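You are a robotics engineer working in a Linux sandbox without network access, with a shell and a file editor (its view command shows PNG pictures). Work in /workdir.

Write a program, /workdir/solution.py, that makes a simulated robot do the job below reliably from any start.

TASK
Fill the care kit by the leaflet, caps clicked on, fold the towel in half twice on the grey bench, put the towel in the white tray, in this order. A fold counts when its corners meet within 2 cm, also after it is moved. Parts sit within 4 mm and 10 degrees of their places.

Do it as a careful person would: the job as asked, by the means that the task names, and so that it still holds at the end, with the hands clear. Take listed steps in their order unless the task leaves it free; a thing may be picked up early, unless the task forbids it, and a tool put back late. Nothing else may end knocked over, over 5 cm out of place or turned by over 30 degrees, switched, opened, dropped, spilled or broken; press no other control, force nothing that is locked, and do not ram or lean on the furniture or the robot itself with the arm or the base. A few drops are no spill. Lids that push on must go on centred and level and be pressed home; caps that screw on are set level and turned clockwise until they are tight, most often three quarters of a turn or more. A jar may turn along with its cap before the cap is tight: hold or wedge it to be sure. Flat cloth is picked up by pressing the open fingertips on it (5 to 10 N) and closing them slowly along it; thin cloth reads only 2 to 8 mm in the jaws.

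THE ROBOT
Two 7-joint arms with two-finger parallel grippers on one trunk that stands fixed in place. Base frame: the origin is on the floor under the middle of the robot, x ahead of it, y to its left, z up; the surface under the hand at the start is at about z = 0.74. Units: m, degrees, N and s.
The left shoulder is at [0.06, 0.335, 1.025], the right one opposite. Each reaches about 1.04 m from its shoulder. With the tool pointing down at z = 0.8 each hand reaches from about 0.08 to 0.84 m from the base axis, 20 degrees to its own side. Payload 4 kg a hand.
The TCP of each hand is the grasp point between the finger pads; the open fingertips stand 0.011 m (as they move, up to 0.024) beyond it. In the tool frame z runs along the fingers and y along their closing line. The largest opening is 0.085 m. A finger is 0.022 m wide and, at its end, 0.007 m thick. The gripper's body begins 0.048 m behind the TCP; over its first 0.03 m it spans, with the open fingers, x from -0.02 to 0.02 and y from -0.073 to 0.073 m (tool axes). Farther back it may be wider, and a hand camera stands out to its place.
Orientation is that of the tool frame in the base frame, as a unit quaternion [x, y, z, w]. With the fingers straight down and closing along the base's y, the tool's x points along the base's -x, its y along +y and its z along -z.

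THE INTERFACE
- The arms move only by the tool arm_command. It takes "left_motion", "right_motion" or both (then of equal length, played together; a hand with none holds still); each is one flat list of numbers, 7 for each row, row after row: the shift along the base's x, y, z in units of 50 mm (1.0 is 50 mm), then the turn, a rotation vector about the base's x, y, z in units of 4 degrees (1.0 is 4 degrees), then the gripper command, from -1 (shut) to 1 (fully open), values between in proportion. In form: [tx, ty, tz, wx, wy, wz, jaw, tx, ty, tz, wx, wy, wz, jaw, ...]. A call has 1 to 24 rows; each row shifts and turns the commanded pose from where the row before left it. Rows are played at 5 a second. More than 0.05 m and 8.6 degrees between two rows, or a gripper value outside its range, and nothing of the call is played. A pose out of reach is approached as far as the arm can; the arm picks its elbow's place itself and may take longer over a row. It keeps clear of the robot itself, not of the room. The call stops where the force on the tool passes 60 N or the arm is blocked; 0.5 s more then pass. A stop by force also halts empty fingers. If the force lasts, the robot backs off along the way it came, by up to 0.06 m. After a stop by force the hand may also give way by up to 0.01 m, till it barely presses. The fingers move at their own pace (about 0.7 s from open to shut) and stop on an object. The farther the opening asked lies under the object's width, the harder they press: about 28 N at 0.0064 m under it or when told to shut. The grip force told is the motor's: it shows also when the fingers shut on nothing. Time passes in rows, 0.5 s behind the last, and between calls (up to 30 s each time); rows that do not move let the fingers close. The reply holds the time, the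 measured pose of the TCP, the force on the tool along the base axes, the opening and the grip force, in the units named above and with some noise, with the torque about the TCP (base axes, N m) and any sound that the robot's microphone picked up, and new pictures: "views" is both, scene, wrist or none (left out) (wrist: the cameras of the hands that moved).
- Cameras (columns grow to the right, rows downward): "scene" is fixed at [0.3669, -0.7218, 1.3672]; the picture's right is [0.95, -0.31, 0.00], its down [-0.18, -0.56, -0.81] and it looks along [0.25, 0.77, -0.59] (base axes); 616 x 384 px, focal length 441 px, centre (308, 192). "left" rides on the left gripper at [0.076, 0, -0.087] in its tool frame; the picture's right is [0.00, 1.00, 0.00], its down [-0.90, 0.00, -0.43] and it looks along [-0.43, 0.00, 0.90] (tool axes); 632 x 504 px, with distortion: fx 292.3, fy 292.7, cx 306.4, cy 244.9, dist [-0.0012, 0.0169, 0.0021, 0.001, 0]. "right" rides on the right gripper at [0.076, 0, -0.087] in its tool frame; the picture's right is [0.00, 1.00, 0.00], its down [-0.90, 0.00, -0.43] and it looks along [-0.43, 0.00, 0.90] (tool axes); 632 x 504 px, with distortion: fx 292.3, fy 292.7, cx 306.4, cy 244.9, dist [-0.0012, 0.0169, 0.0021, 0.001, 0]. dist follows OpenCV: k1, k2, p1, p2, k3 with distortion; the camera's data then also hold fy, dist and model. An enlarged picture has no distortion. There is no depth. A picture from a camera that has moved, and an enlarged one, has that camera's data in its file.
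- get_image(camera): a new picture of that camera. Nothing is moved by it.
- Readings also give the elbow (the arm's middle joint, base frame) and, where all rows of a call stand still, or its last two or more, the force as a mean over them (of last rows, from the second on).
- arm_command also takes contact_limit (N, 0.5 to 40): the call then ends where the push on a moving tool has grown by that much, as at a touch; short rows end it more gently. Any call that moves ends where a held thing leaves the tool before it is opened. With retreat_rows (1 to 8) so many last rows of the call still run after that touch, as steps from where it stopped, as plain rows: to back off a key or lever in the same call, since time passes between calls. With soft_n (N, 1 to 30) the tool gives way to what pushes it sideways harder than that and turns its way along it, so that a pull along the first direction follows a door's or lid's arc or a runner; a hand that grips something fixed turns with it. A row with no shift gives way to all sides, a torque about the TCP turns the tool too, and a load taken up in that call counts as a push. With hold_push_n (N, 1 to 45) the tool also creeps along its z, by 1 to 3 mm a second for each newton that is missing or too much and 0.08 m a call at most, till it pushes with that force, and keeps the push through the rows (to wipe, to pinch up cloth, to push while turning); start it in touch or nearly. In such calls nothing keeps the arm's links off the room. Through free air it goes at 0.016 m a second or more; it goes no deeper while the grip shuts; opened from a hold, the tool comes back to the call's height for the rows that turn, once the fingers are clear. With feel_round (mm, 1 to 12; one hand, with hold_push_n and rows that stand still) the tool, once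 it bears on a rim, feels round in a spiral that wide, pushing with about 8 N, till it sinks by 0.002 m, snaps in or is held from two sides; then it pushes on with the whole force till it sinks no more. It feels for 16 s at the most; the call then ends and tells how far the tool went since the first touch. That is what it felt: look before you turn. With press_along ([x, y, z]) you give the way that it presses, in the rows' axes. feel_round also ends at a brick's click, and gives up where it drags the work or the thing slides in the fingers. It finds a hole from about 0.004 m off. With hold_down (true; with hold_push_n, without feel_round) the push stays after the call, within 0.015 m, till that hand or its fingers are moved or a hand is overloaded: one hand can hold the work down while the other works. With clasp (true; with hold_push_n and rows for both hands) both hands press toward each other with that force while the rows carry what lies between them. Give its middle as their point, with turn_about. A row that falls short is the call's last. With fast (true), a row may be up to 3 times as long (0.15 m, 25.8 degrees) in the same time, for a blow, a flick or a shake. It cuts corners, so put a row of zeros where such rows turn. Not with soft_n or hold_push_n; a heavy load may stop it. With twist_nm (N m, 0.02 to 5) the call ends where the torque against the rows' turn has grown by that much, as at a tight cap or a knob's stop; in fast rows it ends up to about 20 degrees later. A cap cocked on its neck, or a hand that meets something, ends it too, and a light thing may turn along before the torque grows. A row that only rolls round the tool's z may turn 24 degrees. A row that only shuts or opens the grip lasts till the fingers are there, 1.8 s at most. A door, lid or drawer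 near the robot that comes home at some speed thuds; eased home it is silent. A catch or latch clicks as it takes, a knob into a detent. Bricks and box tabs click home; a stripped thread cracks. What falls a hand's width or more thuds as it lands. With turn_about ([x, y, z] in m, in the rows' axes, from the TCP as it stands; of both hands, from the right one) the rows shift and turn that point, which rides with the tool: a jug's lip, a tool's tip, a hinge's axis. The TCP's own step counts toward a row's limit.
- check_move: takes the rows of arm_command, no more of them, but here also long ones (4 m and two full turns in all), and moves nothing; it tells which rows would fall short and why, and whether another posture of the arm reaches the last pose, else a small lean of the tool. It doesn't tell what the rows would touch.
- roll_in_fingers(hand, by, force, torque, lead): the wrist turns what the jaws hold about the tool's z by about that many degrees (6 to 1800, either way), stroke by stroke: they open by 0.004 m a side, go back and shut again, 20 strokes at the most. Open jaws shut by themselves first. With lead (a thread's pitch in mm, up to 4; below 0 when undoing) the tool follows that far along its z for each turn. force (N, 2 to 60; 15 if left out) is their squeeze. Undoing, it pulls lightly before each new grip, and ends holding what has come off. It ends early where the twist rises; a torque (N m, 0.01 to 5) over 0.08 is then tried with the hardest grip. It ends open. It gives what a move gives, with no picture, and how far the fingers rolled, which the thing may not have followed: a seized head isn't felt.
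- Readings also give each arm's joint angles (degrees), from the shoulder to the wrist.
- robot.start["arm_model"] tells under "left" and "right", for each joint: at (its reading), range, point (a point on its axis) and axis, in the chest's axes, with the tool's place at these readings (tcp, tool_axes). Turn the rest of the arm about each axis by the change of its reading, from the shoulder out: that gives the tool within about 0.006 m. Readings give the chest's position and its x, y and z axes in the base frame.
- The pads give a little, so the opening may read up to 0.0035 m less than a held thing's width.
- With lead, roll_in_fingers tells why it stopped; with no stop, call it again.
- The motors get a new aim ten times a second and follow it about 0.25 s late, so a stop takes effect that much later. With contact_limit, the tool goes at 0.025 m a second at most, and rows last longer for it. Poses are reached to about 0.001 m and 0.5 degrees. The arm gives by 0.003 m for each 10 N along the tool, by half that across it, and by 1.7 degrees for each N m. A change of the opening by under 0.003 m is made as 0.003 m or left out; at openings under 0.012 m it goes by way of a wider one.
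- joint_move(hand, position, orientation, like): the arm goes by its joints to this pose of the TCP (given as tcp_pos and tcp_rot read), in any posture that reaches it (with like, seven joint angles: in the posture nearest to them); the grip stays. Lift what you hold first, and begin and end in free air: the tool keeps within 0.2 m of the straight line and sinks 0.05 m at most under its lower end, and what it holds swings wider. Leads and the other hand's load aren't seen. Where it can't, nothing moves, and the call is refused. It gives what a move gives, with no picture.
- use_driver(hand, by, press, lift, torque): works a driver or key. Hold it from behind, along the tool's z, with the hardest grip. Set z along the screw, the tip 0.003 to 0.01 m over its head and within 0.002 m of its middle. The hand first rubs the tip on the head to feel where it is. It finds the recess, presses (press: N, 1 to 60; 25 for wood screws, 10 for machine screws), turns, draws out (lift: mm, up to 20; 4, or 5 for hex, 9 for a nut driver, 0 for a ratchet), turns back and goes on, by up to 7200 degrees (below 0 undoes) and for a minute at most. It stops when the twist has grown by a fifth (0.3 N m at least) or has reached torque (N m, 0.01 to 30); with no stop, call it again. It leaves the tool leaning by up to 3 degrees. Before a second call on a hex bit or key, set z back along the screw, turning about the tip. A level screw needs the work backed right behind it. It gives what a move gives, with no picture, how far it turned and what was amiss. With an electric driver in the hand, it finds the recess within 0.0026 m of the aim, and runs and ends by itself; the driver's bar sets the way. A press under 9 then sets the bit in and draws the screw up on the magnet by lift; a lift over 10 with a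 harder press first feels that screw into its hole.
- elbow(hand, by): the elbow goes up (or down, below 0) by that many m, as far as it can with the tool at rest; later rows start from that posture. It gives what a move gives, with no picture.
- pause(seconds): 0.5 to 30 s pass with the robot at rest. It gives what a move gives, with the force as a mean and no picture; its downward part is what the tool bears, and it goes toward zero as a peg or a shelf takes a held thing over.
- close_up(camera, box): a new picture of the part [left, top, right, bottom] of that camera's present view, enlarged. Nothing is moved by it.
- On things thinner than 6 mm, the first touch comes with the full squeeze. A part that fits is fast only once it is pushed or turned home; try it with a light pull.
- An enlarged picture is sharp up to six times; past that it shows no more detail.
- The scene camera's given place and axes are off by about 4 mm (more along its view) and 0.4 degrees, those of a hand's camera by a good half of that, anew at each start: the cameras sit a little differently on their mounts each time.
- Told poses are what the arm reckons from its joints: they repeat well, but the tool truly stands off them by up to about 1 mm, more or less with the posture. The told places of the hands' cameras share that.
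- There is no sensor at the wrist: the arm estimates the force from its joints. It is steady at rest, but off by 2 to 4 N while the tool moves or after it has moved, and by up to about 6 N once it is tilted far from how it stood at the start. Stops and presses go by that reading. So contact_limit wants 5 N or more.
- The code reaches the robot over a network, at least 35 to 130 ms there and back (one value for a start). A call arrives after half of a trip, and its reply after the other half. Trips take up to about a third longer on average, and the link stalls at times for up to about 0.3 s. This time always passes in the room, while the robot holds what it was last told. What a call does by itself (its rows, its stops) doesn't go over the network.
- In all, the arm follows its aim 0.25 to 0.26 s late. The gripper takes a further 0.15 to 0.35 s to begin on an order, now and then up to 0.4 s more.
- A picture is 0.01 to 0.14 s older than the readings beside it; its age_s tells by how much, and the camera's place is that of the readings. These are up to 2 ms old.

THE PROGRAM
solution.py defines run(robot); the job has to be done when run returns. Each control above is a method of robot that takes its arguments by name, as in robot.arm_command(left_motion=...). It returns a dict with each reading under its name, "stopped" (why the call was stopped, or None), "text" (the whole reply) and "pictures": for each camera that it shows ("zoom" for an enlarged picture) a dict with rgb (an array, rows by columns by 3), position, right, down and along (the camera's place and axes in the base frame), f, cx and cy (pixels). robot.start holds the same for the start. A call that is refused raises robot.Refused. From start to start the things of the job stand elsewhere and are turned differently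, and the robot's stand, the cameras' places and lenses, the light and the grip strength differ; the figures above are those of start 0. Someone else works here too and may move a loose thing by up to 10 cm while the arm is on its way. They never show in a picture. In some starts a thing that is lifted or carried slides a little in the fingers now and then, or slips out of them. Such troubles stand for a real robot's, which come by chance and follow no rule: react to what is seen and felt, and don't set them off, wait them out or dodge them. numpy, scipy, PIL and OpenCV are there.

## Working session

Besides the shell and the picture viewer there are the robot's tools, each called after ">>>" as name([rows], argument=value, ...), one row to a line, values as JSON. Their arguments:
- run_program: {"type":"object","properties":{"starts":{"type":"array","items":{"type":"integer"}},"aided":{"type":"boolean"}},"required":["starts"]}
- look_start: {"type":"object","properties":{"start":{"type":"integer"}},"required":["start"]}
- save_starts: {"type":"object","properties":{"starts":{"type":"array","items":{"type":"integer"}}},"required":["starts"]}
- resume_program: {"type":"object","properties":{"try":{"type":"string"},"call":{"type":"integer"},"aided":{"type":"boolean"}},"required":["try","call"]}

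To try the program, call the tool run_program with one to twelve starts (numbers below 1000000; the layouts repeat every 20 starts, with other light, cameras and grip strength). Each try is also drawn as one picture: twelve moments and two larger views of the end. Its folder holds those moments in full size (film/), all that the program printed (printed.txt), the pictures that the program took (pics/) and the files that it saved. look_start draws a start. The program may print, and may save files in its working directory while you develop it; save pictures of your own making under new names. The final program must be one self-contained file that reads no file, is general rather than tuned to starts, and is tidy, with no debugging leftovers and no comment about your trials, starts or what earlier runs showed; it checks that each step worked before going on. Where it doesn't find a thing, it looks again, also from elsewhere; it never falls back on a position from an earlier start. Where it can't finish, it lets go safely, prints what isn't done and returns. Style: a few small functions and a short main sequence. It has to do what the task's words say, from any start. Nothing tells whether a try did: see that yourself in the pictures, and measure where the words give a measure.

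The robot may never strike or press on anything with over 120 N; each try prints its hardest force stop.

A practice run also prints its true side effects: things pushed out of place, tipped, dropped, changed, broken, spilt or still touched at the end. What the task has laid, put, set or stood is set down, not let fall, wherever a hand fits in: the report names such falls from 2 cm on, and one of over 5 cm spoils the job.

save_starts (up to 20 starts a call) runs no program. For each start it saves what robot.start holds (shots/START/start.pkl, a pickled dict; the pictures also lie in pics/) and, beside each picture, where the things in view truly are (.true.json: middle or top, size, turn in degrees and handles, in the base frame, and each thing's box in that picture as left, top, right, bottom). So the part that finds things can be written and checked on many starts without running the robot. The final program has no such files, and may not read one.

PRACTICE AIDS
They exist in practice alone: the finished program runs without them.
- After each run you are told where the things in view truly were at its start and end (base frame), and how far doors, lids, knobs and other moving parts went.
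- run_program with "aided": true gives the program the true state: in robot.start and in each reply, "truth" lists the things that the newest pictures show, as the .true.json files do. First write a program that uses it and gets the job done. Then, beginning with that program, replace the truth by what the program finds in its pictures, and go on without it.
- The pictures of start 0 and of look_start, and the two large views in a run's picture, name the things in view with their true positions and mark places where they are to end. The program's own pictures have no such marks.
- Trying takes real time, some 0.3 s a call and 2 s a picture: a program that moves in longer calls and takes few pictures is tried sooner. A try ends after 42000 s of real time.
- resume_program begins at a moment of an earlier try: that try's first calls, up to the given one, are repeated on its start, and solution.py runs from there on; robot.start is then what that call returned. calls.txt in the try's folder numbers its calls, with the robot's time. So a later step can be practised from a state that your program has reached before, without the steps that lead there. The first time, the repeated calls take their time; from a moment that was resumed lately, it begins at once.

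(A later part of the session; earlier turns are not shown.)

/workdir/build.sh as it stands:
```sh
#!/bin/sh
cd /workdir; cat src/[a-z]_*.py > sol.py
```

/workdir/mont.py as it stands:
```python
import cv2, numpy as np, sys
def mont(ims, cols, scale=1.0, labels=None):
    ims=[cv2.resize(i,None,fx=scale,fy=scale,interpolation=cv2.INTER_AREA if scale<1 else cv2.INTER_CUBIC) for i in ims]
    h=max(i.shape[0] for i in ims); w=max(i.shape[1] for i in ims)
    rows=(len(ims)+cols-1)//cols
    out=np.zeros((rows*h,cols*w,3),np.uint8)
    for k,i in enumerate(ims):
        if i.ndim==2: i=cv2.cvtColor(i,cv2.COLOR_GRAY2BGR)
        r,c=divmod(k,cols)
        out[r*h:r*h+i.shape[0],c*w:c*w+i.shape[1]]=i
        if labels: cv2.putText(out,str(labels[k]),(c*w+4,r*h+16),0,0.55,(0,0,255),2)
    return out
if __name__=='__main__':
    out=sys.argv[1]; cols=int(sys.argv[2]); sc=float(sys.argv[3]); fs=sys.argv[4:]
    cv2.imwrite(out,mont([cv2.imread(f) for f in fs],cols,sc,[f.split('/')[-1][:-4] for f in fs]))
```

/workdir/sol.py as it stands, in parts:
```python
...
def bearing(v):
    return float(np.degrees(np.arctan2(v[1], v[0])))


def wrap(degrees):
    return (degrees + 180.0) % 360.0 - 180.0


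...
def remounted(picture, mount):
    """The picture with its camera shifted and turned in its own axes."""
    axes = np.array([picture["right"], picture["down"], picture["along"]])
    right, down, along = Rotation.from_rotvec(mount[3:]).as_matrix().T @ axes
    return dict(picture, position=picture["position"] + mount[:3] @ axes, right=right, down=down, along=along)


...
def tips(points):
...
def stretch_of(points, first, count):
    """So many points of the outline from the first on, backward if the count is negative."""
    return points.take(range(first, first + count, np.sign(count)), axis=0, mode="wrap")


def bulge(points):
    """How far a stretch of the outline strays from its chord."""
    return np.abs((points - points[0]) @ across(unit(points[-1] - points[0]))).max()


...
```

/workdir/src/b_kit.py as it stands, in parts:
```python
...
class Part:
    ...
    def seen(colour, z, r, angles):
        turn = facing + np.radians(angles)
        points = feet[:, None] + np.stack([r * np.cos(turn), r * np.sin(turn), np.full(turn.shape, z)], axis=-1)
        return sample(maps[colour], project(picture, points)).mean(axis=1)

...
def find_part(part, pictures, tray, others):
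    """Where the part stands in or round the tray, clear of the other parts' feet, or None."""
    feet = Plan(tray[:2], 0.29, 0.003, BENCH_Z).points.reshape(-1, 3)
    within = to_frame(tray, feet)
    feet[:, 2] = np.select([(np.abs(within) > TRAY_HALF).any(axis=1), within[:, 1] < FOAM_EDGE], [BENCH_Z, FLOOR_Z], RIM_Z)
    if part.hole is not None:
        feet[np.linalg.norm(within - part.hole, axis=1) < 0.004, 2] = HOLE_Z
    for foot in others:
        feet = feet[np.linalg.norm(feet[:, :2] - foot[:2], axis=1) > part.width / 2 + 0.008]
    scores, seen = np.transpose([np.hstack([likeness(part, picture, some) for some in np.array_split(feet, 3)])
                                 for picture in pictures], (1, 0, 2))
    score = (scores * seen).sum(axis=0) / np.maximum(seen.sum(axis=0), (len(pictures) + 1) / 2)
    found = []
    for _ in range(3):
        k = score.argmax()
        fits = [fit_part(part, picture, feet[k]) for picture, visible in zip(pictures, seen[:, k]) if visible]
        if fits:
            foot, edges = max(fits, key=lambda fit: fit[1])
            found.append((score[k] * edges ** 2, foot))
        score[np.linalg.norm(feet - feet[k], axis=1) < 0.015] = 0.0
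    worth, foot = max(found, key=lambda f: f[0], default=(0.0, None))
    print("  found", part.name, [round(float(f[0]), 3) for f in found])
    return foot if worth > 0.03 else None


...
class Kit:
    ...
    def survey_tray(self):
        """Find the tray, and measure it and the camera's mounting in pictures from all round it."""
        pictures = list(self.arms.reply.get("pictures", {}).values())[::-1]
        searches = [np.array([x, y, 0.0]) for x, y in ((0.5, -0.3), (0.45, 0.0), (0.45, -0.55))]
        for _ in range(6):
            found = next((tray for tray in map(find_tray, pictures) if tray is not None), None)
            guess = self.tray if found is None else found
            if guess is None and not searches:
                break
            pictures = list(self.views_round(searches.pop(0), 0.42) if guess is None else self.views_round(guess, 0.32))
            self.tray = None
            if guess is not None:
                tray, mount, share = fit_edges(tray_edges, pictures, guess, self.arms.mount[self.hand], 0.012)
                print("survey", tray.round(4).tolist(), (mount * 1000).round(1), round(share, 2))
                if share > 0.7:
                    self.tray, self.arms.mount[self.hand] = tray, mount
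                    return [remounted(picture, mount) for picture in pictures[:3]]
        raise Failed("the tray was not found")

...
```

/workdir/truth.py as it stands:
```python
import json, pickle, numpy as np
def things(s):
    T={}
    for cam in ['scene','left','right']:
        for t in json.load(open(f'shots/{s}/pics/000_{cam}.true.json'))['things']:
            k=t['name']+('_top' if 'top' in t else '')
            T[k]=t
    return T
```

View /workdir/viz/a.png

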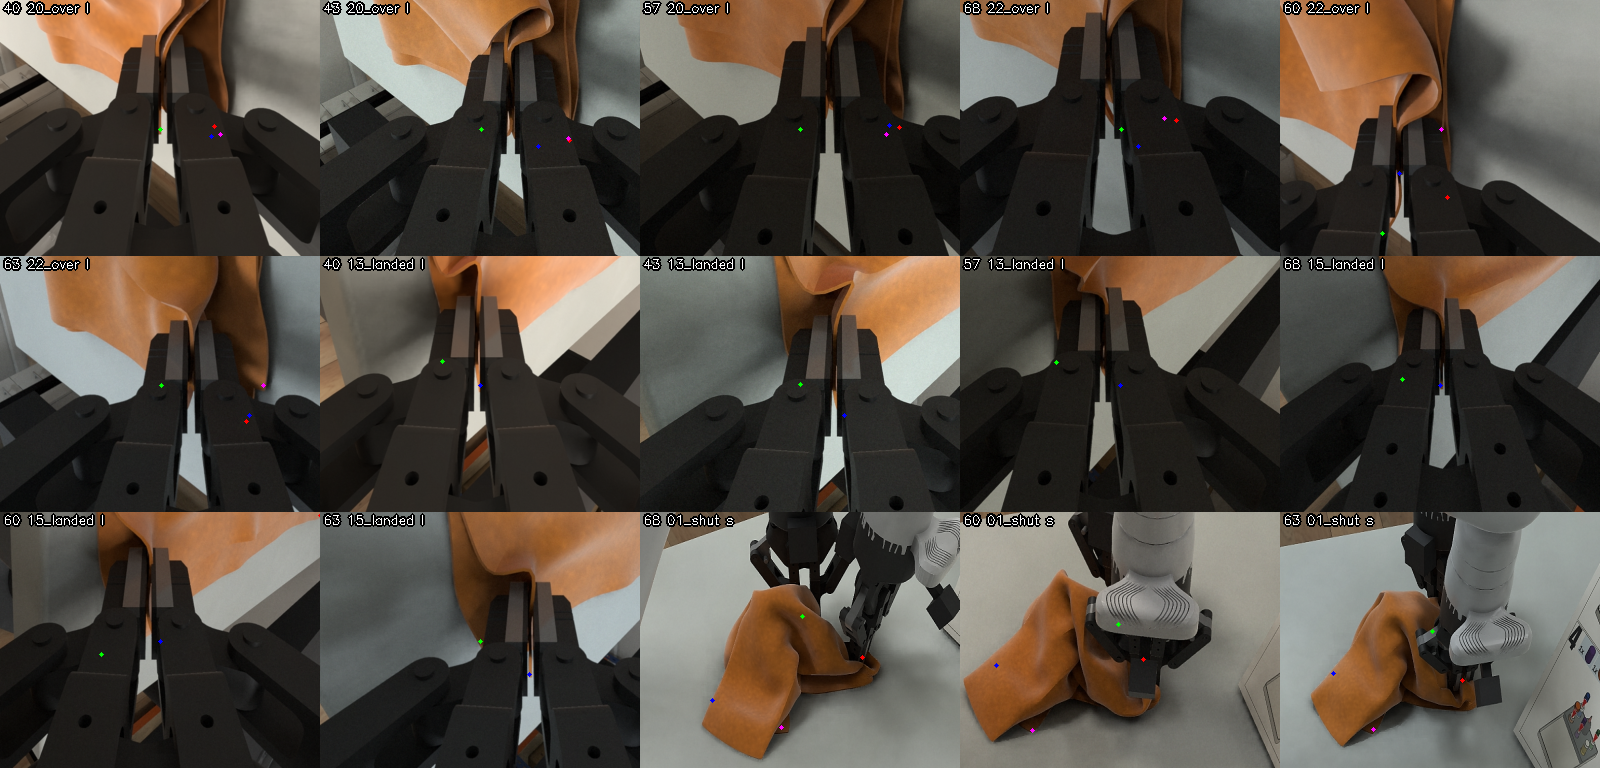

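```bash
cd /workdir && for r in runs/045_start{40,41,42,43,53,57,67} runs/047_start{60,63,68}; do echo -n "$r: "; grep -E '^(gripped|both|passed|held|laid|landed|over )' $r/log.txt | sed -E 's/^([a-z]+) .*\|l.* w([0-9.]+) \|r.* w([0-9.]+)/\1 \2\/\3/' | tr '\n' ' '; grep -E '^span|off \[' $r/log.txt | tr '\n' ' '; echo; done; cat t17.py; cat smoke_towel.py
```

```text
runs/045_start40: gripped 1.5/2.0 held 1.5/2.0 landed 1.5/2.0 gripped 2.9/85.1 over 2.9/85.1 gripped 4.0/85.1 both 4.0/4.4 passed 29.9/4.4 laid 29.9/4.4 span 0.176     right off [-29.0, 0.0, -23.0] [1.0, 1.0]     left off [-25.0, -1.0, -15.0] [-3.0, -7.0] span 0.243 
runs/045_start41: gripped 2.4/1.6 held 2.9/1.9 landed 2.4/1.9 gripped 2.9/85.1 over 2.9/85.1 gripped 4.5/85.1 both 4.5/4.5 passed 30.4/4.5 laid 30.4/4.5 span 0.175     right off [-29.0, 1.0, -22.0] [1.0, 0.0]     left off [-24.0, -2.0, 1.0] [-4.0, -23.0] span 0.234 
runs/045_start42: gripped 1.9/1.9 held 1.5/1.9 landed 1.5/1.9 gripped 10.3/85.1 over 2.7/85.1 gripped 4.6/85.1 both 4.2/3.4 passed 30.0/3.4 laid 30.0/3.4 span 0.182     right off [-28.0, -1.0, -21.0] [-0.0, -1.0]     left off [-26.0, 1.0, -15.0] [-2.0, -7.0] span 0.242 
runs/045_start43: gripped 2.0/1.5 held 1.5/1.5 landed 1.5/2.0 gripped 2.5/85.3 over 2.5/85.3 gripped 4.0/85.3 both 4.0/4.0 passed 30.0/4.0 laid 30.0/4.0 span 0.154     right off [-29.0, 2.0, -22.0] [1.0, -0.0]     left off [-26.0, 3.0, -16.0] [-2.0, -6.0] span 0.238 
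runs/045_start53: gripped 1.9/1.9 held 1.9/1.9 landed 1.9/1.9 gripped 2.9/85.1 over 2.9/85.1 gripped 3.2/85.1 both 3.2/3.5 passed 30.1/3.5 span 0.179     right off [-18.0, 24.0, -2.0] [2.0, -20.0]     left off [-22.0, -3.0, -24.0] [-6.0, 2.0] span 0.244 
runs/045_start57: gripped 1.7/1.7 held 1.7/1.7 landed 1.7/1.7 gripped 2.4/85.2 over 2.4/85.2 gripped 4.1/85.2 both 4.1/4.3 passed 30.0/4.3 laid 30.0/4.8 span 0.132     right off [-32.0, 3.0, -9.0] [4.0, -13.0]     left off [-28.0, -2.0, -20.0] [0.0, -2.0] span 0.242 
runs/045_start67: gripped 1.5/1.5 held 1.5/1.5 landed 1.5/1.5 gripped 2.3/85.1 over 2.3/85.1 gripped 4.2/85.1 both 4.2/4.2 passed 30.0/4.2 span 0.098 span 0.182     right off [-31.0, 3.0, -21.0] [3.0, -1.0]     left off [-22.0, -1.0, -24.0] [-6.0, 2.0] span 0.247 
runs/047_start60: gripped 1.9/1.9 held 1.9/1.9 landed 1.9/1.9 gripped 2.8/85.3 over 2.8/85.3 gripped 2.5/85.3 both 2.8/9.9 passed 29.5/9.9 laid 29.5/9.6 span 0.148     right off [-26.0, 4.0, -21.0]     left off [-25.0, -4.0, -19.0] span 0.252 
runs/047_start63: gripped 1.9/1.5 held 1.9/1.5 landed 1.9/1.5 gripped 2.3/85.1 over 2.3/85.1 gripped 4.2/85.1 both 4.2/8.4 passed 30.0/8.4 laid 30.0/4.6 span 0.128     right off [-25.0, 4.0, -20.0]     left off [-25.0, -2.0, -19.0] span 0.249 
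runs/047_start68: gripped 1.9/1.6 held 1.9/1.6 landed 1.9/1.6 gripped 2.6/85.1 over 2.6/85.1 gripped 3.2/85.1 both 3.2/9.0 passed 30.4/3.2 laid 30.4/3.2 span 0.152     right off [-29.0, -1.0, -19.0]     left off [-17.0, -1.0, -32.0] span 0.243 
# plan views of look k for starts, 6 per row: t17.py RUN k half starts...
from t9 import *
import pickle
run=sys.argv[1]; k=int(sys.argv[2]); half=float(sys.argv[3]); ims=[];lab=[]
for s in map(int,sys.argv[4:]):
    cache=f'/tmp/looks_{run}_{s}.pkl'
    if not os.path.exists(cache): pickle.dump(looks(run,s),open(cache,'wb'))
    L=pickle.load(open(cache,'rb'))
    if len(L)<=k: continue
    no,p,pts,area,own=L[k]; plan=Plan((pts.min(0)+pts.max(0))/2,half,half/200,0.744); im=plan.draw(p,p['rgb'][:,:,::-1].copy()); px=lambda q:tuple(plan.index(q).astype(int)[::-1].tolist())
    for j,o in enumerate(own): cv2.circle(im,px(o),4,[(0,0,255),(0,255,0),(255,0,0),(255,0,255)][j],-1)
    ims.append(im); lab.append(f'{s} a{area*1000:.0f}')
cv2.imwrite('viz/a.png',mont(ims,4,1,lab))
import sys; sys.path.insert(0,'/workdir'); import os, importlib, builtins
import numpy as np, fake, sol, dev
ex=importlib.import_module(sys.argv[1])
from sol import *
from truth import things
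play=Arms.play; worst=[]
def body(q):
    w=q[6]/2; pts=[]
    for z,x,y in((finger_length(q[6]),0.011,w+0.007),(0.0,0.011,w+0.009),(-0.02,0.014,w+0.02),(-0.035,0.018,w+0.03),(-0.05,0.02,max(w+0.03,0.05)),(-0.075,0.02,0.065),(-0.1,0.038,0.06)):
        pts+=[(a*x,b*y,z) for a in(-1,0,1) for b in(-1,1)]+([(a*x,0,z) for a in(-1,1)] if z<-0.04 else [(a*x,b*w,z) for a in(-1,1) for b in(-1,1)])
    for z in np.arange(-0.12,-0.36,-0.03): pts+=[(0.046*np.cos(a),0.046*np.sin(a),z) for a in np.arange(0,6.28,0.6)]
    pts+=[(x,y,z) for x in(0.06,0.095) for y in(-0.025,0,0.025) for z in(-0.08,-0.12)]
    return q[:3]+rotation(q).apply(pts)
gaps={}; lows={}
def p(self,paths,**o):
    for k in range(len(next(iter(paths.values())))):
        a,b=[body(paths[h][k] if h in paths else self.pose[h]) for h in HANDS]
        d=np.linalg.norm(a[:,None]-b,axis=-1).min()
        if d<0.04 and not o.get('contact_limit'): gaps[TAG[0]]=min(gaps.get(TAG[0],1),round(float(d),3))
        bx,by=dev.BENCH[dev.start_no()%20]
        for h,c in(('l',a),('r',b)):
            c=c[(c[:,0]>bx-0.396)&(c[:,1]<by+0.6425)]
            if len(c) and c[:,2].min()<0.742: lows[TAG[0]+h]=min(lows.get(TAG[0]+h,1),round(float(c[:,2].min())-0.74,3))
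    if o.get('contact_limit'): paths={h:v[:3] for h,v in paths.items()}
    for h,v in paths.items():
        for q in v:
            L=stretch(h,q)
            if stretch(h,q,-UPPER_ARM*UP)<0.33 and np.linalg.norm(q[4:6])>40: worst.append((TAG[0]+'^',h,round(float(stretch(h,q,-UPPER_ARM*UP)),3)))
            if L<0.255 or L>0.722: worst.append((TAG[0],h,round(float(L),3)))
    return play(self,paths,**o)
Arms.play=p; TAG=['']
sol.lowest_point=lambda p,w,place,r:project(p,place)
real_look=Towel.look
def mask_look(self,centre,room=0.):
    real_look(self,centre,room); st=self.__dict__.setdefault('k',0); self.k+=1
    w,h=(0.2,0.25) if st<1 else (0.295,0.295) if st<2+(ex.CFG.get('v')=='D') else (0.15,0.3)
    plan=Plan(centre,0.35,0.001,0.74); d=np.abs(plan.points[...,:2]-centre); self.m=(plan,((d[...,0]<w/2)&(d[...,1]<h/2)).astype(float))
    return outline(*self.m)
def near(self,pic,p,i,r):
    t=tips(outline(*self.m)[0])[0]; t.place=p; t.inward=i; return t
Towel.look=mask_look; Towel.tip_near=near
real_note=Towel.note
def nt(self,tag):
    TAG[0]=tag
    if os.getcwd().endswith('start0'): real_note(self,tag)
Towel.note=nt
real_cheat=Towel.cheat
def bench(self):
    bx,by=dev.BENCH[dev.start_no()%20]; self.front,self.left=bx-0.396,by+0.6425
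    self.spot=np.array([np.clip(0.36,self.front+0.035,self.front+0.085)+TOWEL_SIDE/2,self.left-0.17])
Towel.survey_bench=bench
def fill(self): self.tray=TRAY
Kit.fill=fill
for n in map(int,sys.argv[2:]):
    os.chdir('/workdir'); T=things(n); tr=T['white tray']
    for yaw in (tr['yaw'],tr['yaw']+180):
        f=np.r_[tr['centre'][:2],yaw]
        if to_frame(f,T['blue mist cap']['centre'])[1]<0: TRAY=f
    os.makedirs(f'/tmp/fake_start{n}',exist_ok=True); os.chdir(f'/tmp/fake_start{n}')
    f=fake.Fake(n); dev.LOG=open('log.txt','w'); worst.clear(); gaps.clear(); lows.clear()
    ex.run(f)
    w={}
    for tag,h,L in worst: w.setdefault((tag,h),[]).append(L)
    builtins.print(n,f.n,round(f.r['t']),{k:(min(v),max(v)) for k,v in w.items()},'GAPS',gaps,'LOW',lows)
```

```bash
cd /workdir && cat runs/047_start68/log.txt | cut -c1-200 | grep -vE '^ +\[\[' | head -90
```

```text
  true tilt 1
  true tilt 0
  true tilt 0
  true tilt 1
  true tilt 1
  true tilt 0
  aimerr [0.7, 1.5] 0
    ['heard: snap'] 148.9
  aimerr [-0.7, 0.1] 0
    ['heard: snap'] 175.6
  aimerr [0.1, 0.4] 0
    ['heard: snap'] 202.4
  aimerr [0.9, -0.3] 1
    ['heard: snap'] 220.6
KIT done 223.4 {'v': 'B', 'passes': 0}
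look area 0.0225 t243.4 real931 stop=None |l [0.387, 0.058, 1.092] F[0.2, 1.3, -1.5] w85.1 |r [0.479, -0.32, 1.02] F[-0.2, 1.2, 1.4] w85.1
[([330.0, -70.0], 98, 0.3), ([533.0, 12.0], 80, 0.72), ([480.0, 62.0], 112, 0.15), ([472.0, 106.0], 73, 0.35), ([364.0, 96.0], 121, 0.02), ([334.0, 78.0], 124, 0.0), ([289.0, -7.0], 112, 0.21)]
option -0.41 [484.0, 44.0] 121 0.089 {'left': 0, 'right': 0} True
straddle yaw 245.19514418135748
untwist left [171.5, -33.9, 124.2, 97.1, 30.4, 65.5, -121.2]
   now [16.9, 25.8, -18.3, 95.5, 9.3, 60.1, -103.0] 254.7
   corner [([473.0, 104.0], 70, 0.27)]
   corner [([533.0, 17.0], 81, 0.55)]
pressed    t259.2 real995 stop=None |l [0.463, 0.082, 0.76] F[0.0, 1.2, 6.5] w57.0 |r [0.512, 0.006, 0.765] F[0.2, 0.7, 8.2] w44.8
shut       t262.6 real1042 stop=None |l [0.463, 0.081, 0.764] F[0.1, 1.3, 5.8] w8.0 |r [0.496, -0.006, 0.767] F[1.5, 3.2, 9.0] w3.8
lifted     t267.9 real1116 stop=None |l [0.277, 0.11, 1.067] F[0.0, 1.1, -0.6] w4.5 |r [0.277, 0.021, 1.065] F[-0.1, 1.5, 0.9] w3.8
span 0.152
drawn      t281.5 real1286 stop=None |l [0.52, 0.175, 0.82] F[0.0, -1.9, -1.6] w4.5 |r [0.521, 0.017, 0.82] F[1.1, 4.3, 1.6] w3.8
look area 0.0574 t291.0 real1345 stop=None |l [0.369, 0.141, 1.093] F[0.7, -0.3, -1.2] w83.8 |r [0.479, -0.252, 1.021] F[0.3, 2.4, 0.3] w85.1
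[([311.0, -35.0], 87, 0.91), ([568.0, 3.0], 96, 0.27), ([546.0, 165.0], 92, 0.02), ([312.0, 221.0], 69, 0.15)]
slid       t301.8 real1410 stop=None |l [0.371, 0.258, 0.832] F[0.9, 0.4, 0.2] w83.8 |r [0.479, -0.252, 1.021] F[0.1, 1.5, 0.8] w85.1
   corner [([338.0, 49.0], 85, 0.92)]
find       t303.8 real1418 stop=None |l [0.328, 0.017, 0.891] F[-0.2, -0.5, 0.0] w83.8 |r [0.479, -0.252, 1.021] F[0.2, 0.6, 0.6] w85.1
flank      t317.7 real1495 stop=None |l [0.393, 0.105, 0.861] F[0.8, 1.5, -0.2] w1.9 |r [0.411, -0.011, 0.821] F[0.8, 2.0, 0.2] w70.4
flank      t319.3 real1511 stop=None |l [0.392, 0.105, 0.861] F[0.9, 0.9, -0.8] w1.9 |r [0.364, -0.009, 0.839] F[1.0, 3.4, 1.2] w70.4
   flank [13.0, -12.0, 23.0] 0.2
   flank err [-0.0, -2.0, 1.0]
rightgrip  t325.9 real1568 stop=None |l [0.392, 0.105, 0.861] F[0.9, 1.1, -0.7] w1.9 |r [0.392, 0.04, 0.821] F[-0.4, 2.9, 0.7] w1.6
   corner [([296.0, 303.0], 82, 0.76)]
find       t334.2 real1658 stop=None |l [0.333, 0.233, 0.892] F[1.0, -1.2, 0.5] w85.1 |r [0.351, 0.065, 0.78] F[1.5, 2.8, -0.3] w1.6
    right off [-29.0, -1.0, -19.0]
slid       t341.4 real1741 stop=None |l [0.37, 0.284, 0.833] F[-1.0, 0.2, -0.7] w85.1 |r [0.337, 0.061, 0.78] F[0.6, 3.9, 1.1] w1.6
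under      t348.9 real1811 stop=None |l [0.339, 0.315, 0.782] F[1.7, 2.4, -3.5] w54.4 |r [0.337, 0.061, 0.78] F[-0.3, 2.6, -1.1] w1.6
gripped    t353.1 real1865 stop=None |l [0.34, 0.328, 0.763] F[0.7, 1.5, -2.4] w1.9 |r [0.337, 0.061, 0.78] F[-0.3, 2.6, -1.0] w1.6
    left off [-17.0, -1.0, -32.0]
held       t355.4 real1897 stop=None |l [0.34, 0.329, 0.797] F[1.0, 2.0, -1.3] w1.9 |r [0.337, 0.053, 0.798] F[-0.9, 2.7, 1.4] w1.6
lifted     t359.4 real1950 stop=None |l [0.281, 0.279, 1.069] F[1.0, 0.8, -2.7] w1.9 |r [0.281, -0.003, 1.071] F[1.0, 3.5, -0.2] w1.6
span 0.243
   short {'left': [-209.0, 0.0, 164.0, 0.0, -3.0, 0.0], 'right': [-205.0, 0.0, 143.0, -0.0, -21.0, -1.0]}
drawn      t374.6 real2126 stop=None |l [0.54, 0.282, 0.808] F[0.5, 2.4, -0.5] w1.9 |r [0.54, -0.001, 0.809] F[-0.6, 3.1, 2.2] w1.6
arc        t377.6 real2165 stop=None |l [0.464, 0.278, 0.849] F[2.8, 1.1, -0.3] w1.9 |r [0.458, -0.006, 0.85] F[1.7, 2.7, 1.6] w1.6
   corner [([308.0, 241.0], 133, 0.0), ([310.0, 266.0], 77, 0.22)]
   corner [([302.0, -13.0], 83, 0.35)]
   near err [[-3.0, -2.0], [-15.0, 8.0]]
arc        t380.3 real2200 stop=None |l [0.385, 0.264, 0.827] F[1.6, 1.8, -0.8] w1.9 |r [0.37, -0.018, 0.827] F[2.2, 1.5, -0.7] w1.6
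   corner [([315.0, 267.0], 80, 0.55)]
   corner [([291.0, -18.0], 82, 0.66)]
   near err [[-7.0, -0.0], [-11.0, 5.0]]
arc        t382.8 real2235 stop=None |l [0.358, 0.26, 0.789] F[2.6, 2.0, -0.7] w1.9 |r [0.328, -0.018, 0.79] F[2.1, 2.4, 0.9] w1.6
   corner [([322.0, 265.0], 108, 0.08)]
   corner [([288.0, -20.0], 64, 0.12)]
   near err [[0.0, -2.0], [-12.0, 4.0]]
landed     t384.9 real2265 stop=None |l [0.359, 0.258, 0.768] F[1.4, 2.4, 1.9] w1.9 |r [0.322, -0.019, 0.768] F[1.9, 3.9, 1.4] w1.6
off        t389.7 real2313 stop=None |l [0.364, 0.286, 0.857] F[1.3, 1.8, -0.4] w17.9 |r [0.322, -0.048, 0.858] F[1.3, 1.5, 1.4] w17.6
FOLD1      t395.2 real2328 stop=None |l [0.294, 0.14, 1.092] F[0.2, -0.4, -0.4] w84.8 |r [0.48, -0.549, 1.021] F[-0.5, -1.2, 1.3] w85.1
quad [[331.0, 272.0], [292.0, -22.0], [469.0, 263.0], [436.0, -37.0]] [306. 157.] 0.044
   corner [([331.0, 277.0], 83, 0.69)]
find       t398.6 real2335 stop=None |l [0.347, 0.197, 0.892] F[0.8, 1.0, -0.2] w85.1 |r [0.48, -0.548, 1.021] F[0.0, 1.3, 1.5] w85.1
slid       t406.4 real2379 stop=None |l [0.391, 0.284, 0.834] F[0.1, 1.9, -0.8] w84.8 |r [0.48, -0.548, 1.021] F[0.7, 1.1, 1.3] w85.1
under      t413.9 real2396 stop=None |l [0.37, 0.315, 0.783] F[1.0, 2.1, -2.0] w54.1 |r [0.48, -0.548, 1.021] F[-0.6, -0.5, 1.1] w85.1
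gripped    t418.1 real2423 stop=None |l [0.37, 0.328, 0.764] F[2.9, 2.1, -3.2] w2.6 |r [0.48, -0.548, 1.021] F[-0.5, -0.5, 1.1] w85.1
arc2       t422.2 real2447 stop=None |l [0.371, 0.148, 0.88] F[0.5, 0.3, -1.0] w2.6 |r [0.48, -0.548, 1.021] F[-0.6, -0.4, -0.3] w85.1
   corner [([324.0, 27.0], 84, 0.88)]
   stack err [-3.0, 0.0]
arc2       t424.8 real2467 stop=None |l [0.366, 0.054, 0.826] F[0.7, -0.3, 0.5] w2.6 |r [0.48, -0.548, 1.021] F[-0.1, 1.2, 0.8] w85.1
   corner [([324.0, 26.0], 85, 0.73)]
   stack err [-3.0, -1.0]
over       t427.3 real2485 stop=None |l [0.366, 0.037, 0.774] F[1.0, -1.3, -0.6] w2.6 |r [0.48, -0.548, 1.021] F[-0.1, 1.2, 0.8] w85.1
off        t431.6 real2510 stop=None |l [0.365, 0.008, 0.863] F[-0.2, -1.9, -1.1] w18.2 |r [0.48, -0.548, 1.021] F[-0.1, 2.3, 0.6] w85.1
   corner [([322.0, 25.0], 86, 0.81)]
find       t435.7 real2518 stop=None |l [0.346, -0.004, 0.893] F[0.2, 1.4, -1.4] w85.1 |r [0.48, -0.548, 1.021] F[1.9, 0.3, 0.1] w85.1
FOLD2      t435.7 real2519 stop=None |l [0.346, -0.004, 0.893] F[0.2, 1.4, -1.4] w85.1 |r [0.48, -0.548, 1.021] F[1.9, 0.3, 0.1] w85.1
smoothed   t441.7 real2536 stop=None |l [0.325, 0.03, 0.871] F[-0.2, 0.5, -0.6] w76.2 |r [0.479, -0.548, 1.021] F[1.6, 2.5, 0.6] w85.1
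   corner [([314.0, 15.0], 89, 0.92)]
find       t443.9 real2542 stop=None |l [0.34, -0.006, 0.892] F[0.1, 0.5, 0.6] w85.1 |r [0.48, -0.548, 1.021] F[1.0, 2.2, 0.5] w85.1
slid       t455.1 real2598 stop=None |l [0.372, 0.284, 0.836] F[1.3, -0.1, -1.6] w85.1 |r [0.48, -0.548, 1.021] F[-0.5, 0.7, -0.5] w85.1
under      t462.5 real2616 stop=None |l [0.367, 0.315, 0.782] F[3.3, 3.0, -2.7] w54.4 |r [0.479, -0.548, 1.021] F[0.2, 1.4, 1.2] w85.1
gripped    t466.6 real2647 stop=None |l [0.367, 0.327, 0.763] F[1.1, 2.4, -3.0] w3.2 |r [0.48, -0.548, 1.021] F[0.2, 1.4, 1.2] w85.1
offered    t477.2 real2742 stop=None |l [0.4, 0.106, 1.047] F[1.6, 2.2, 0.0] w3.2 |r [0.4, 0.005, 1.111] F[0.6, 2.4, -0.2] w61.1
both       t480.9 real2777 stop=None |l [0.401, 0.106, 1.047] F[2.3, 2.9, -0.9] w3.2 |r [0.4, 0.055, 1.061] F[-0.1, 0.6, 0.4] w9.0
```

```bash
cd /workdir
python3 - <<'E'
import re
s=open('src/b_kit.py').read()
s=s.replace("""    score = (scores * seen).sum(axis=0) / np.maximum(seen.sum(axis=0), (len(pictures) + 1) / 2)
""","""    score = np.sort(scores * seen, axis=0)[-2:].mean(axis=0)
""")
s=s.replace("return [remounted(picture, mount) for picture in pictures[:3]]","return [remounted(picture, mount) for picture in pictures]")
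open('src/b_kit.py','w').write(s)
E
./build.sh; time python3 k10.py 6 047 045 014
```

```text
60 0.98 [] lid.45/.09 bot.33/.05 blo.51/.02 dro.04/.17 tub.37/.03 bru.22/.00 pot.22/.00 cap.42/.09 cap.42/.20 cap.46/.12
61 0.95 [] lid.45/.15 bot.29/.02 blo.42/.01 dro.16/.05 tub.32/.02 bru.21/.00 pot.18/.01 cap.47/.24 cap.45/.23 cap.42/.07
62 0.97 [] lid.50/.24 bot.33/.05 blo.59/.00 dro.23/.05 tub.42/.02 bru.24/.00 pot.21/.02 cap.51/.05 cap.50/.15 cap.49/.14
63 0.97 [] lid.43/.08 bot.34/.02 blo.43/.01 dro.19/.04 tub.28/.02 bru.19/.01 pot.19/.01 cap.44/.22 cap.44/.20 cap.40/.10
65 0.94 [] lid.51/.06 bot.40/.04 blo.54/.01 dro.28/.06 tub.41/.02 bru.21/.00 pot.19/.04 cap.51/.04 cap.47/.08 cap.48/.05
66 0.96 [] lid.49/.04 bot.39/.04 blo.51/.03 dro.27/.05 tub.35/.02 bru.24/.00 pot.21/.03 cap.51/.17 cap.49/.24 cap.49/.15
68 0.97 [] lid.51/.08 bot.39/.02 blo.51/.01 dro.29/.06 tub.36/.01 bru.23/.01 pot.22/.01 cap.51/.09 cap.49/.22 cap.48/.07
70 0.56 ['mist bottle', 'blower', 'dropper', 'swab tube', 'brush', 'grease pot', 'purple cap', 'orange lid', 'green cap', 'blue cap'] lid.03/.23 bot.28/.01 blo.46/.02 dro.26/.07 tub.31/.03 bru.10/.00 pot.20/.01 cap.48/.06 cap.49/.07 cap.01/.02
71 0.97 [] lid.47/.20 bot.34/.04 blo.57/.01 dro.29/.04 tub.38/.04 bru.24/.01 pot.21/.00 cap.45/.16 cap.45/.10 cap.45/.06
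73 0.96 [] lid.45/.11 bot.29/.04 blo.56/.01 dro.29/.03 tub.36/.04 bru.15/.01 pot.21/.00 cap.47/.20 cap.46/.16 cap.41/.05
79 0.97 [] lid.48/.14 bot.35/.05 blo.49/.01 dro.22/.05 tub.33/.03 bru.22/.01 pot.19/.00 cap.50/.06 cap.48/.15 cap.46/.10
87 0.95 [] lid.51/.11 bot.38/.06 blo.53/.02 dro.06/.18 tub.39/.03 bru.17/.00 pot.18/.01 cap.47/.04 cap.50/.05 cap.47/.09
40 0.98 [] lid.46/.09 bot.33/.04 blo.51/.01 dro.17/.04 tub.35/.02 bru.23/.00 pot.18/.01 cap.43/.24 cap.48/.21 cap.45/.04
41 0.96 [] lid.48/.14 bot.33/.03 blo.46/.00 dro.29/.06 tub.35/.02 bru.22/.00 pot.18/.00 cap.47/.10 cap.50/.10 cap.45/.07
42 0.97 [] lid.41/.05 bot.29/.04 blo.50/.01 dro.19/.04 tub.34/.02 bru.19/.00 pot.14/.00 cap.41/.13 cap.41/.15 cap.40/.15
43 0.55 ['mist bottle', 'blower', 'dropper', 'swab tube', 'brush', 'grease pot', 'purple cap', 'orange lid', 'green cap', 'blue cap'] lid.36/.01 bot.27/.07 blo.46/.01 dro.18/.02 tub.34/.02 bru.21/.00 pot.19/.00 cap.05/.01 cap.02/.03 cap.45/.15
45 0.94 [] lid.41/.18 bot.32/.06 blo.44/.01 dro.26/.05 tub.33/.04 bru.13/.00 pot.15/.02 cap.39/.11 cap.37/.13 cap.40/.04
48 0.94 [] lid.47/.07 bot.35/.03 blo.51/.01 dro.28/.05 tub.33/.01 bru.21/.01 pot.19/.01 cap.49/.22 cap.47/.19 cap.47/.09
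50 0.97 [] lid.49/.08 bot.31/.03 blo.46/.02 dro.23/.07 tub.36/.03 bru.11/.00 pot.17/.00 cap.47/.12 cap.51/.09 cap.45/.08
53 0.96 [] lid.45/.10 bot.29/.04 blo.56/.01 dro.30/.03 tub.38/.04 bru.17/.01 pot.20/.00 cap.46/.20 cap.44/.16 cap.42/.07
57 0.97 [] lid.44/.10 bot.25/.03 blo.46/.01 dro.28/.06 tub.33/.02 bru.12/.00 pot.16/.00 cap.44/.07 cap.48/.03 cap.46/.13
58 0.97 [] lid.46/.03 bot.34/.04 blo.49/.01 dro.21/.04 tub.32/.01 bru.24/.02 pot.20/.01 cap.50/.23 cap.47/.10 cap.45/.03
67 0.96 [] lid.46/.06 bot.35/.05 blo.49/.01 dro.05/.15 tub.35/.06 bru.16/.00 pot.17/.01 cap.45/.04 cap.46/.04 cap.44/.09
72 0.97 [] lid.46/.09 bot.36/.04 blo.54/.01 dro.31/.03 tub.39/.05 bru.24/.00 pot.19/.00 cap.48/.06 cap.52/.19 cap.47/.07
21 0.97 [] lid.51/.28 bot.35/.02 blo.57/.01 dro.27/.04 tub.33/.04 bru.14/.00 pot.19/.01 cap.49/.03 cap.51/.03 cap.47/.05
22 0.95 [] lid.41/.08 bot.31/.04 blo.46/.01 dro.03/.13 tub.33/.03 bru.19/.02 pot.13/.01 cap.41/.12 cap.39/.09 cap.38/.14
23 0.45 ['mist bottle', 'blower', 'dropper', 'swab tube', 'brush', 'grease pot', 'purple cap', 'orange lid', 'green cap', 'blue cap'] lid.40/.06 bot.32/.02 blo.49/.01 dro.28/.03 tub.36/.03 bru.16/.00 pot.21/.01 cap.04/.03 cap.03/.01 cap.45/.23
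25 0.96 [] lid.45/.14 bot.33/.06 blo.49/.03 dro.33/.04 tub.36/.06 bru.24/.00 pot.20/.00 cap.44/.08 cap.41/.17 cap.42/.16
26 0.9 [] lid.46/.06 bot.31/.04 blo.48/.01 dro.30/.02 tub.33/.03 bru.21/.01 pot.20/.01 cap.47/.04 cap.46/.20 cap.39/.15
27 0.95 [] lid.53/.13 bot.40/.05 blo.54/.01 dro.23/.03 tub.43/.06 bru.17/.00 pot.21/.02 cap.48/.01 cap.47/.06 cap.52/.04
30 0.97 [] lid.53/.12 bot.34/.03 blo.51/.03 dro.22/.04 tub.36/.03 bru.16/.00 pot.17/.00 cap.51/.14 cap.50/.09 cap.50/.04
31 0.95 [] lid.40/.19 bot.24/.05 blo.47/.01 dro.03/.11 tub.32/.02 bru.18/.01 pot.14/.00 cap.41/.05 cap.40/.11 cap.39/.15
real	4m4.530s
user	7m57.140s
sys	0m6.396s
```

```bash
cd /workdir && cat t9.py | head -40; ls /tmp/looks_* | wc -l
```

```text
# plan views of every 'look' of a run with truth corners, tips and the chosen grip: t9.py RUN ncols first starts...
from sol import *
from dev import *
from mont import mont
import re
def looks(run,s):
    fs=sorted(glob.glob(f'runs/{run}_start{s}/pics/*_left.png')); out=[]; k=-9
    L=open(f'runs/{run}_start{s}/log.txt').read().split('\n')
    T=[(float(l.split()[2]),np.array(eval(L[i+1].strip().split(']]')[0]+']]'))/1000) for i,l in enumerate(L) if l.startswith('look area')]
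    bx,by=BENCH[s%20]
    for f in fs[2:]:
        p=loadpic(f); no=int(f.split('/')[-1][:3])
        if p['position'][2]<1.12: continue
        big=Plan([bx-0.2,by+0.45],0.35,0.001,0.744); pts,area=outline(big,big.draw(p,towel_mask(p)))
        if T and abs(area-T[0][0])<0.0006: out.append((no,p,pts,area,T.pop(0)[1]))
    return out
if __name__=='__main__':
    import pickle
    run=sys.argv[1]; n=int(sys.argv[2]); first=int(sys.argv[3]); ims=[];lab=[]
    for s in map(int,sys.argv[4:]):
        cache=f'/tmp/looks_{run}_{s}.pkl'
        if not os.path.exists(cache): pickle.dump(looks(run,s),open(cache,'wb'))
        bx,by=BENCH[s%20]; row=[]
        for no,p,pts,area,own in pickle.load(open(cache,'rb'))[first:first+n]:
            plan=Plan([bx-0.2,by+0.45],0.2,0.001,0.744); im=plan.draw(p,p['rgb'][:,:,::-1].copy()); px=lambda q:tuple(plan.index(q).astype(int)[::-1].tolist())
            found=tips(pts); opts=ranked(pts,found,no>4)
            for (w,g),col in zip(opts[:1],((255,0,0),(0,160,0))):
                c,a,sp,inw=g.line(); cv2.line(im,px(c+sp/2*heading(a)),px(c-sp/2*heading(a)),col,2); cv2.line(im,px(c),px(c+0.03*inw),col,2); cv2.circle(im,px(c-sp/2*heading(a)),8,col,2)
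            for k,o in enumerate(own): cv2.circle(im,px(o),5,(255,255,0),-1)
            for t in found:
                if t.angle<125: cv2.putText(im,f'{t.angle:.0f}/{t.quality*10:.0f}',px(t.place+0.03*t.inward-[0,0.03]),0,0.6,(0,0,0),2)
            row.append((im,f'{s}:{no} {opts[0][0]:.1f} a{area*1000:.0f}' if opts else 'none'))
        row+=[(np.zeros((401,401,3),np.uint8),'')]*(n-len(row)); ims+=[r[0] for r in row]; lab+=[r[1] for r in row]
    cv2.imwrite('viz/a.png',mont(ims,n,min(1,1500/401/n),lab))
24
```

```bash
cd /workdir && cat > t18.py <<'E'
"""near_corner on saved looks"""
import glob,pickle
from sol import *
for f in sorted(glob.glob('/tmp/looks_*.pkl')):
    for k,(no,p,pts,area,own) in enumerate(pickle.load(open(f,'rb'))):
        if k==0: continue
        out=[]
        for t in tips(pts):
            if abs(wrap(bearing(t.inward)-45))<40 and t.angle<125:
                err=np.linalg.norm(own[:,:2]-t.place,axis=1).min()
                out.append(f"a{t.angle:.0f} q{t.quality:.2f} dir{bearing(t.inward):.0f} near{bulge(stretch_of(pts,t.index,-150))*1000:.0f},{bulge(stretch_of(pts,t.index,-200))*1000:.0f} side{bulge(stretch_of(pts,t.index,110))*1000:.0f} err{err*1000:.0f}")
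        print(f[11:-4],k,f'{area:.3f}',out)
E
python3 t18.py; python3 t17.py 047 1 0.2 60 63 68 71 61 70 73 66
```

```text
040_0 1 0.035 ['a83 q0.84 dir48 near14,17 side2 err4']
040_0 2 0.071 ['a91 q0.96 dir50 near3,8 side2 err4']
040_0 3 0.087 ['a84 q0.81 dir43 near5,5 side3 err4']
040_0 4 0.087 ['a84 q0.77 dir45 near5,5 side4 err4']
040_0 5 0.086 ['a93 q0.81 dir49 near2,7 side4 err1']
040_1 1 0.040 []
040_1 2 0.042 ['a85 q0.86 dir17 near16,29 side2 err3', 'a75 q0.44 dir56 near24,26 side28 err2']
040_1 3 0.043 ['a71 q0.36 dir18 near14,12 side2 err3']
040_1 4 0.029 ['a74 q0.42 dir69 near21,24 side26 err3']
040_1 5 0.025 ['a89 q0.69 dir19 near41,40 side15 err11']
040_1 6 0.015 []
040_1 7 0.017 ['a89 q0.12 dir38 near35,69 side8 err7']
040_13 1 0.038 []
040_13 2 0.040 []
040_13 3 0.034 ['a95 q0.00 dir7 near26,25 side20 err24', 'a54 q0.00 dir20 near25,27 side8 err2']
040_13 4 0.065 ['a92 q0.96 dir44 near2,8 side2 err1']
040_13 5 0.086 ['a85 q0.55 dir42 near3,2 side6 err5']
040_13 6 0.021 ['a75 q0.48 dir40 near16,54 side3 err3']
040_13 7 0.028 ['a100 q0.22 dir58 near15,29 side4 err98']
040_13 8 0.029 []
040_13 9 0.049 ['a81 q0.80 dir40 near4,21 side3 err2']
040_13 10 0.049 ['a76 q0.61 dir38 near4,4 side3 err1']
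040_13 11 0.072 ['a87 q0.95 dir50 near2,9 side3 err1']
040_13 12 0.076 ['a81 q0.70 dir40 near5,4 side3 err2']
040_13 13 0.074 ['a84 q0.76 dir51 near2,8 side4 err5']
040_2 1 0.034 ['a83 q0.79 dir41 near34,28 side2 err2']
040_2 2 0.058 ['a83 q0.77 dir35 near4,9 side2 err1']
040_2 3 0.027 ['a86 q0.37 dir82 near28,26 side9 err3', 'a72 q0.08 dir6 near5,6 side16 err81']
040_2 4 0.042 ['a115 q0.00 dir81 near11,12 side30 err24', 'a87 q0.96 dir19 near2,12 side3 err3']
040_2 5 0.037 ['a81 q0.78 dir17 near15,38 side2 err1']
040_2 6 0.023 ['a61 q0.06 dir66 near17,16 side23 err5']
040_2 7 0.049 ['a84 q0.75 dir57 near4,7 side4 err1', 'a47 q0.00 dir78 near34,36 side25 err5']
040_5 1 0.035 []
040_5 2 0.041 ['a125 q0.04 dir51 near29,66 side17 err75', 'a105 q0.48 dir82 near17,17 side23 err81']
040_5 3 0.037 ['a73 q0.19 dir70 near36,35 side24 err72']
040_5 4 0.027 ['a83 q0.17 dir23 near42,52 side36 err64']
040_5 5 0.030 ['a56 q0.02 dir60 near39,46 side27 err54']
040_5 6 0.036 ['a83 q0.85 dir46 near5,37 side29 err3', 'a51 q0.00 dir34 near51,43 side5 err5']
040_5 7 0.041 ['a87 q0.84 dir34 near20,53 side4 err10']
040_6 1 0.032 ['a102 q0.12 dir50 near9,10 side14 err13', 'a110 q0.02 dir71 near14,14 side21 err13']
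040_6 2 0.048 ['a97 q0.39 dir74 near3,5 side18 err7']
040_6 3 0.073 ['a92 q0.91 dir52 near2,7 side3 err2']
040_6 4 0.028 ['a75 q0.53 dir24 near39,46 side8 err87']
040_6 5 0.036 ['a98 q0.37 dir45 near49,58 side2 err75', 'a124 q0.00 dir72 near19,28 side9 err2']
040_7 1 0.028 []
040_7 2 0.027 []
040_7 3 0.033 ['a106 q0.05 dir63 near9,10 side26 err102']
040_7 4 0.027 ['a115 q0.03 dir21 near37,52 side28 err101', 'a95 q0.36 dir65 near19,41 side20 err91']
040_7 5 0.029 ['a122 q0.02 dir23 near9,17 side30 err59', 'a97 q0.14 dir63 near20,19 side15 err67']
040_7 6 0.043 ['a93 q0.94 dir36 near3,11 side10 err1']
040_7 7 0.082 ['a84 q0.87 dir35 near7,7 side2 err1']
040_7 8 0.083 ['a85 q0.91 dir35 near7,7 side2 err0']
040_7 9 0.082 ['a86 q0.88 dir50 near2,7 side3 err2']
041_0 1 0.066 ['a84 q0.86 dir59 near3,11 side3 err3']
041_0 2 0.080 ['a79 q0.72 dir46 near6,7 side3 err5']
041_0 3 0.086 ['a91 q0.94 dir56 near2,8 side3 err2']
041_0 4 0.080 ['a82 q0.76 dir48 near6,7 side4 err3']
041_0 5 0.080 ['a88 q0.84 dir52 near2,7 side3 err3']
041_1 1 0.070 ['a85 q0.90 dir54 near3,10 side2 err3']
041_1 2 0.071 ['a83 q0.53 dir59 near2,10 side4 err6']
041_1 3 0.078 ['a85 q0.87 dir43 near5,5 side3 err1']
041_1 4 0.076 ['a85 q0.85 dir49 near2,8 side3 err7']
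041_1 5 0.078 ['a76 q0.59 dir44 near6,6 side2 err4']
041_2 1 0.069 ['a85 q0.85 dir51 near2,10 side2 err1']
041_2 2 0.076 ['a76 q0.60 dir28 near6,7 side2 err3']
041_2 3 0.076 ['a82 q0.80 dir51 near2,8 side4 err2']
041_2 4 0.085 ['a34 q0.00 dir73 near5,5 side22 err160', 'a111 q0.02 dir57 near20,22 side31 err203', 'a80 q0.74 dir25 near4,4 side2 err4']
041_2 5 0.073 ['a91 q0.94 dir58 near3,7 side2 err2']
041_5 1 0.019 ['a99 q0.03 dir28 near25,36 side29 err23']
041_5 2 0.031 ['a120 q0.06 dir59 near17,20 side3 err56']
041_5 3 0.064 ['a104 q0.57 dir51 near5,9 side6 err32']
041_5 4 0.061 ['a86 q0.89 dir33 near3,4 side3 err0']
041_5 5 0.073 ['a94 q0.54 dir39 near6,5 side2 err12']
041_6 1 0.067 ['a82 q0.54 dir55 near3,11 side4 err4']
041_6 2 0.079 ['a82 q0.82 dir50 near5,5 side2 err0']
041_6 3 0.012 ['a76 q0.13 dir59 near33,73 side13 err71']
041_6 4 0.025 []
041_8 1 0.063 ['a85 q0.86 dir55 near3,12 side3 err2']
041_8 2 0.076 ['a80 q0.76 dir42 near5,5 side2 err2']
041_8 3 0.085 ['a85 q0.78 dir43 near3,9 side3 err3']
047_60 1 0.067 ['a85 q0.88 dir56 near3,11 side3 err2']
047_65 1 0.067 ['a85 q0.86 dir53 near2,10 side3 err1']
047_65 2 0.062 ['a79 q0.64 dir32 near6,6 side2 err6']
047_65 3 0.061 ['a99 q0.75 dir47 near7,8 side1 err47']
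047_66 1 0.023 []
047_66 2 0.037 ['a107 q0.43 dir59 near3,40 side3 err92']
047_68 1 0.057 ['a84 q0.87 dir50 near3,10 side2 err3']
047_71 1 0.054 ['a84 q0.81 dir54 near9,7 side3 err4']
047_71 2 0.057 ['a73 q0.43 dir43 near5,5 side3 err4']
047_73 1 0.066 ['a83 q0.77 dir50 near4,11 side3 err1']
047_73 2 0.041 ['a115 q0.20 dir35 near27,36 side25 err81']
047_73 3 0.037 ['a93 q0.25 dir47 near36,48 side9 err5', 'a81 q0.04 dir72 near26,26 side17 err5', 'a87 q0.96 dir17 near27,59 side14 err1']
047_73 4 0.019 ['a103 q0.56 dir32 near5,27 side22 err68', 'a89 q0.04 dir61 near24,46 side18 err9']
047_73 5 0.042 ['a70 q0.33 dir73 near2,9 side4 err1']
047_87 1 0.065 ['a84 q0.89 dir58 near3,12 side3 err2']
047_87 2 0.039 []
047_87 3 0.038 ['a97 q0.85 dir35 near17,50 side4 err15']
```

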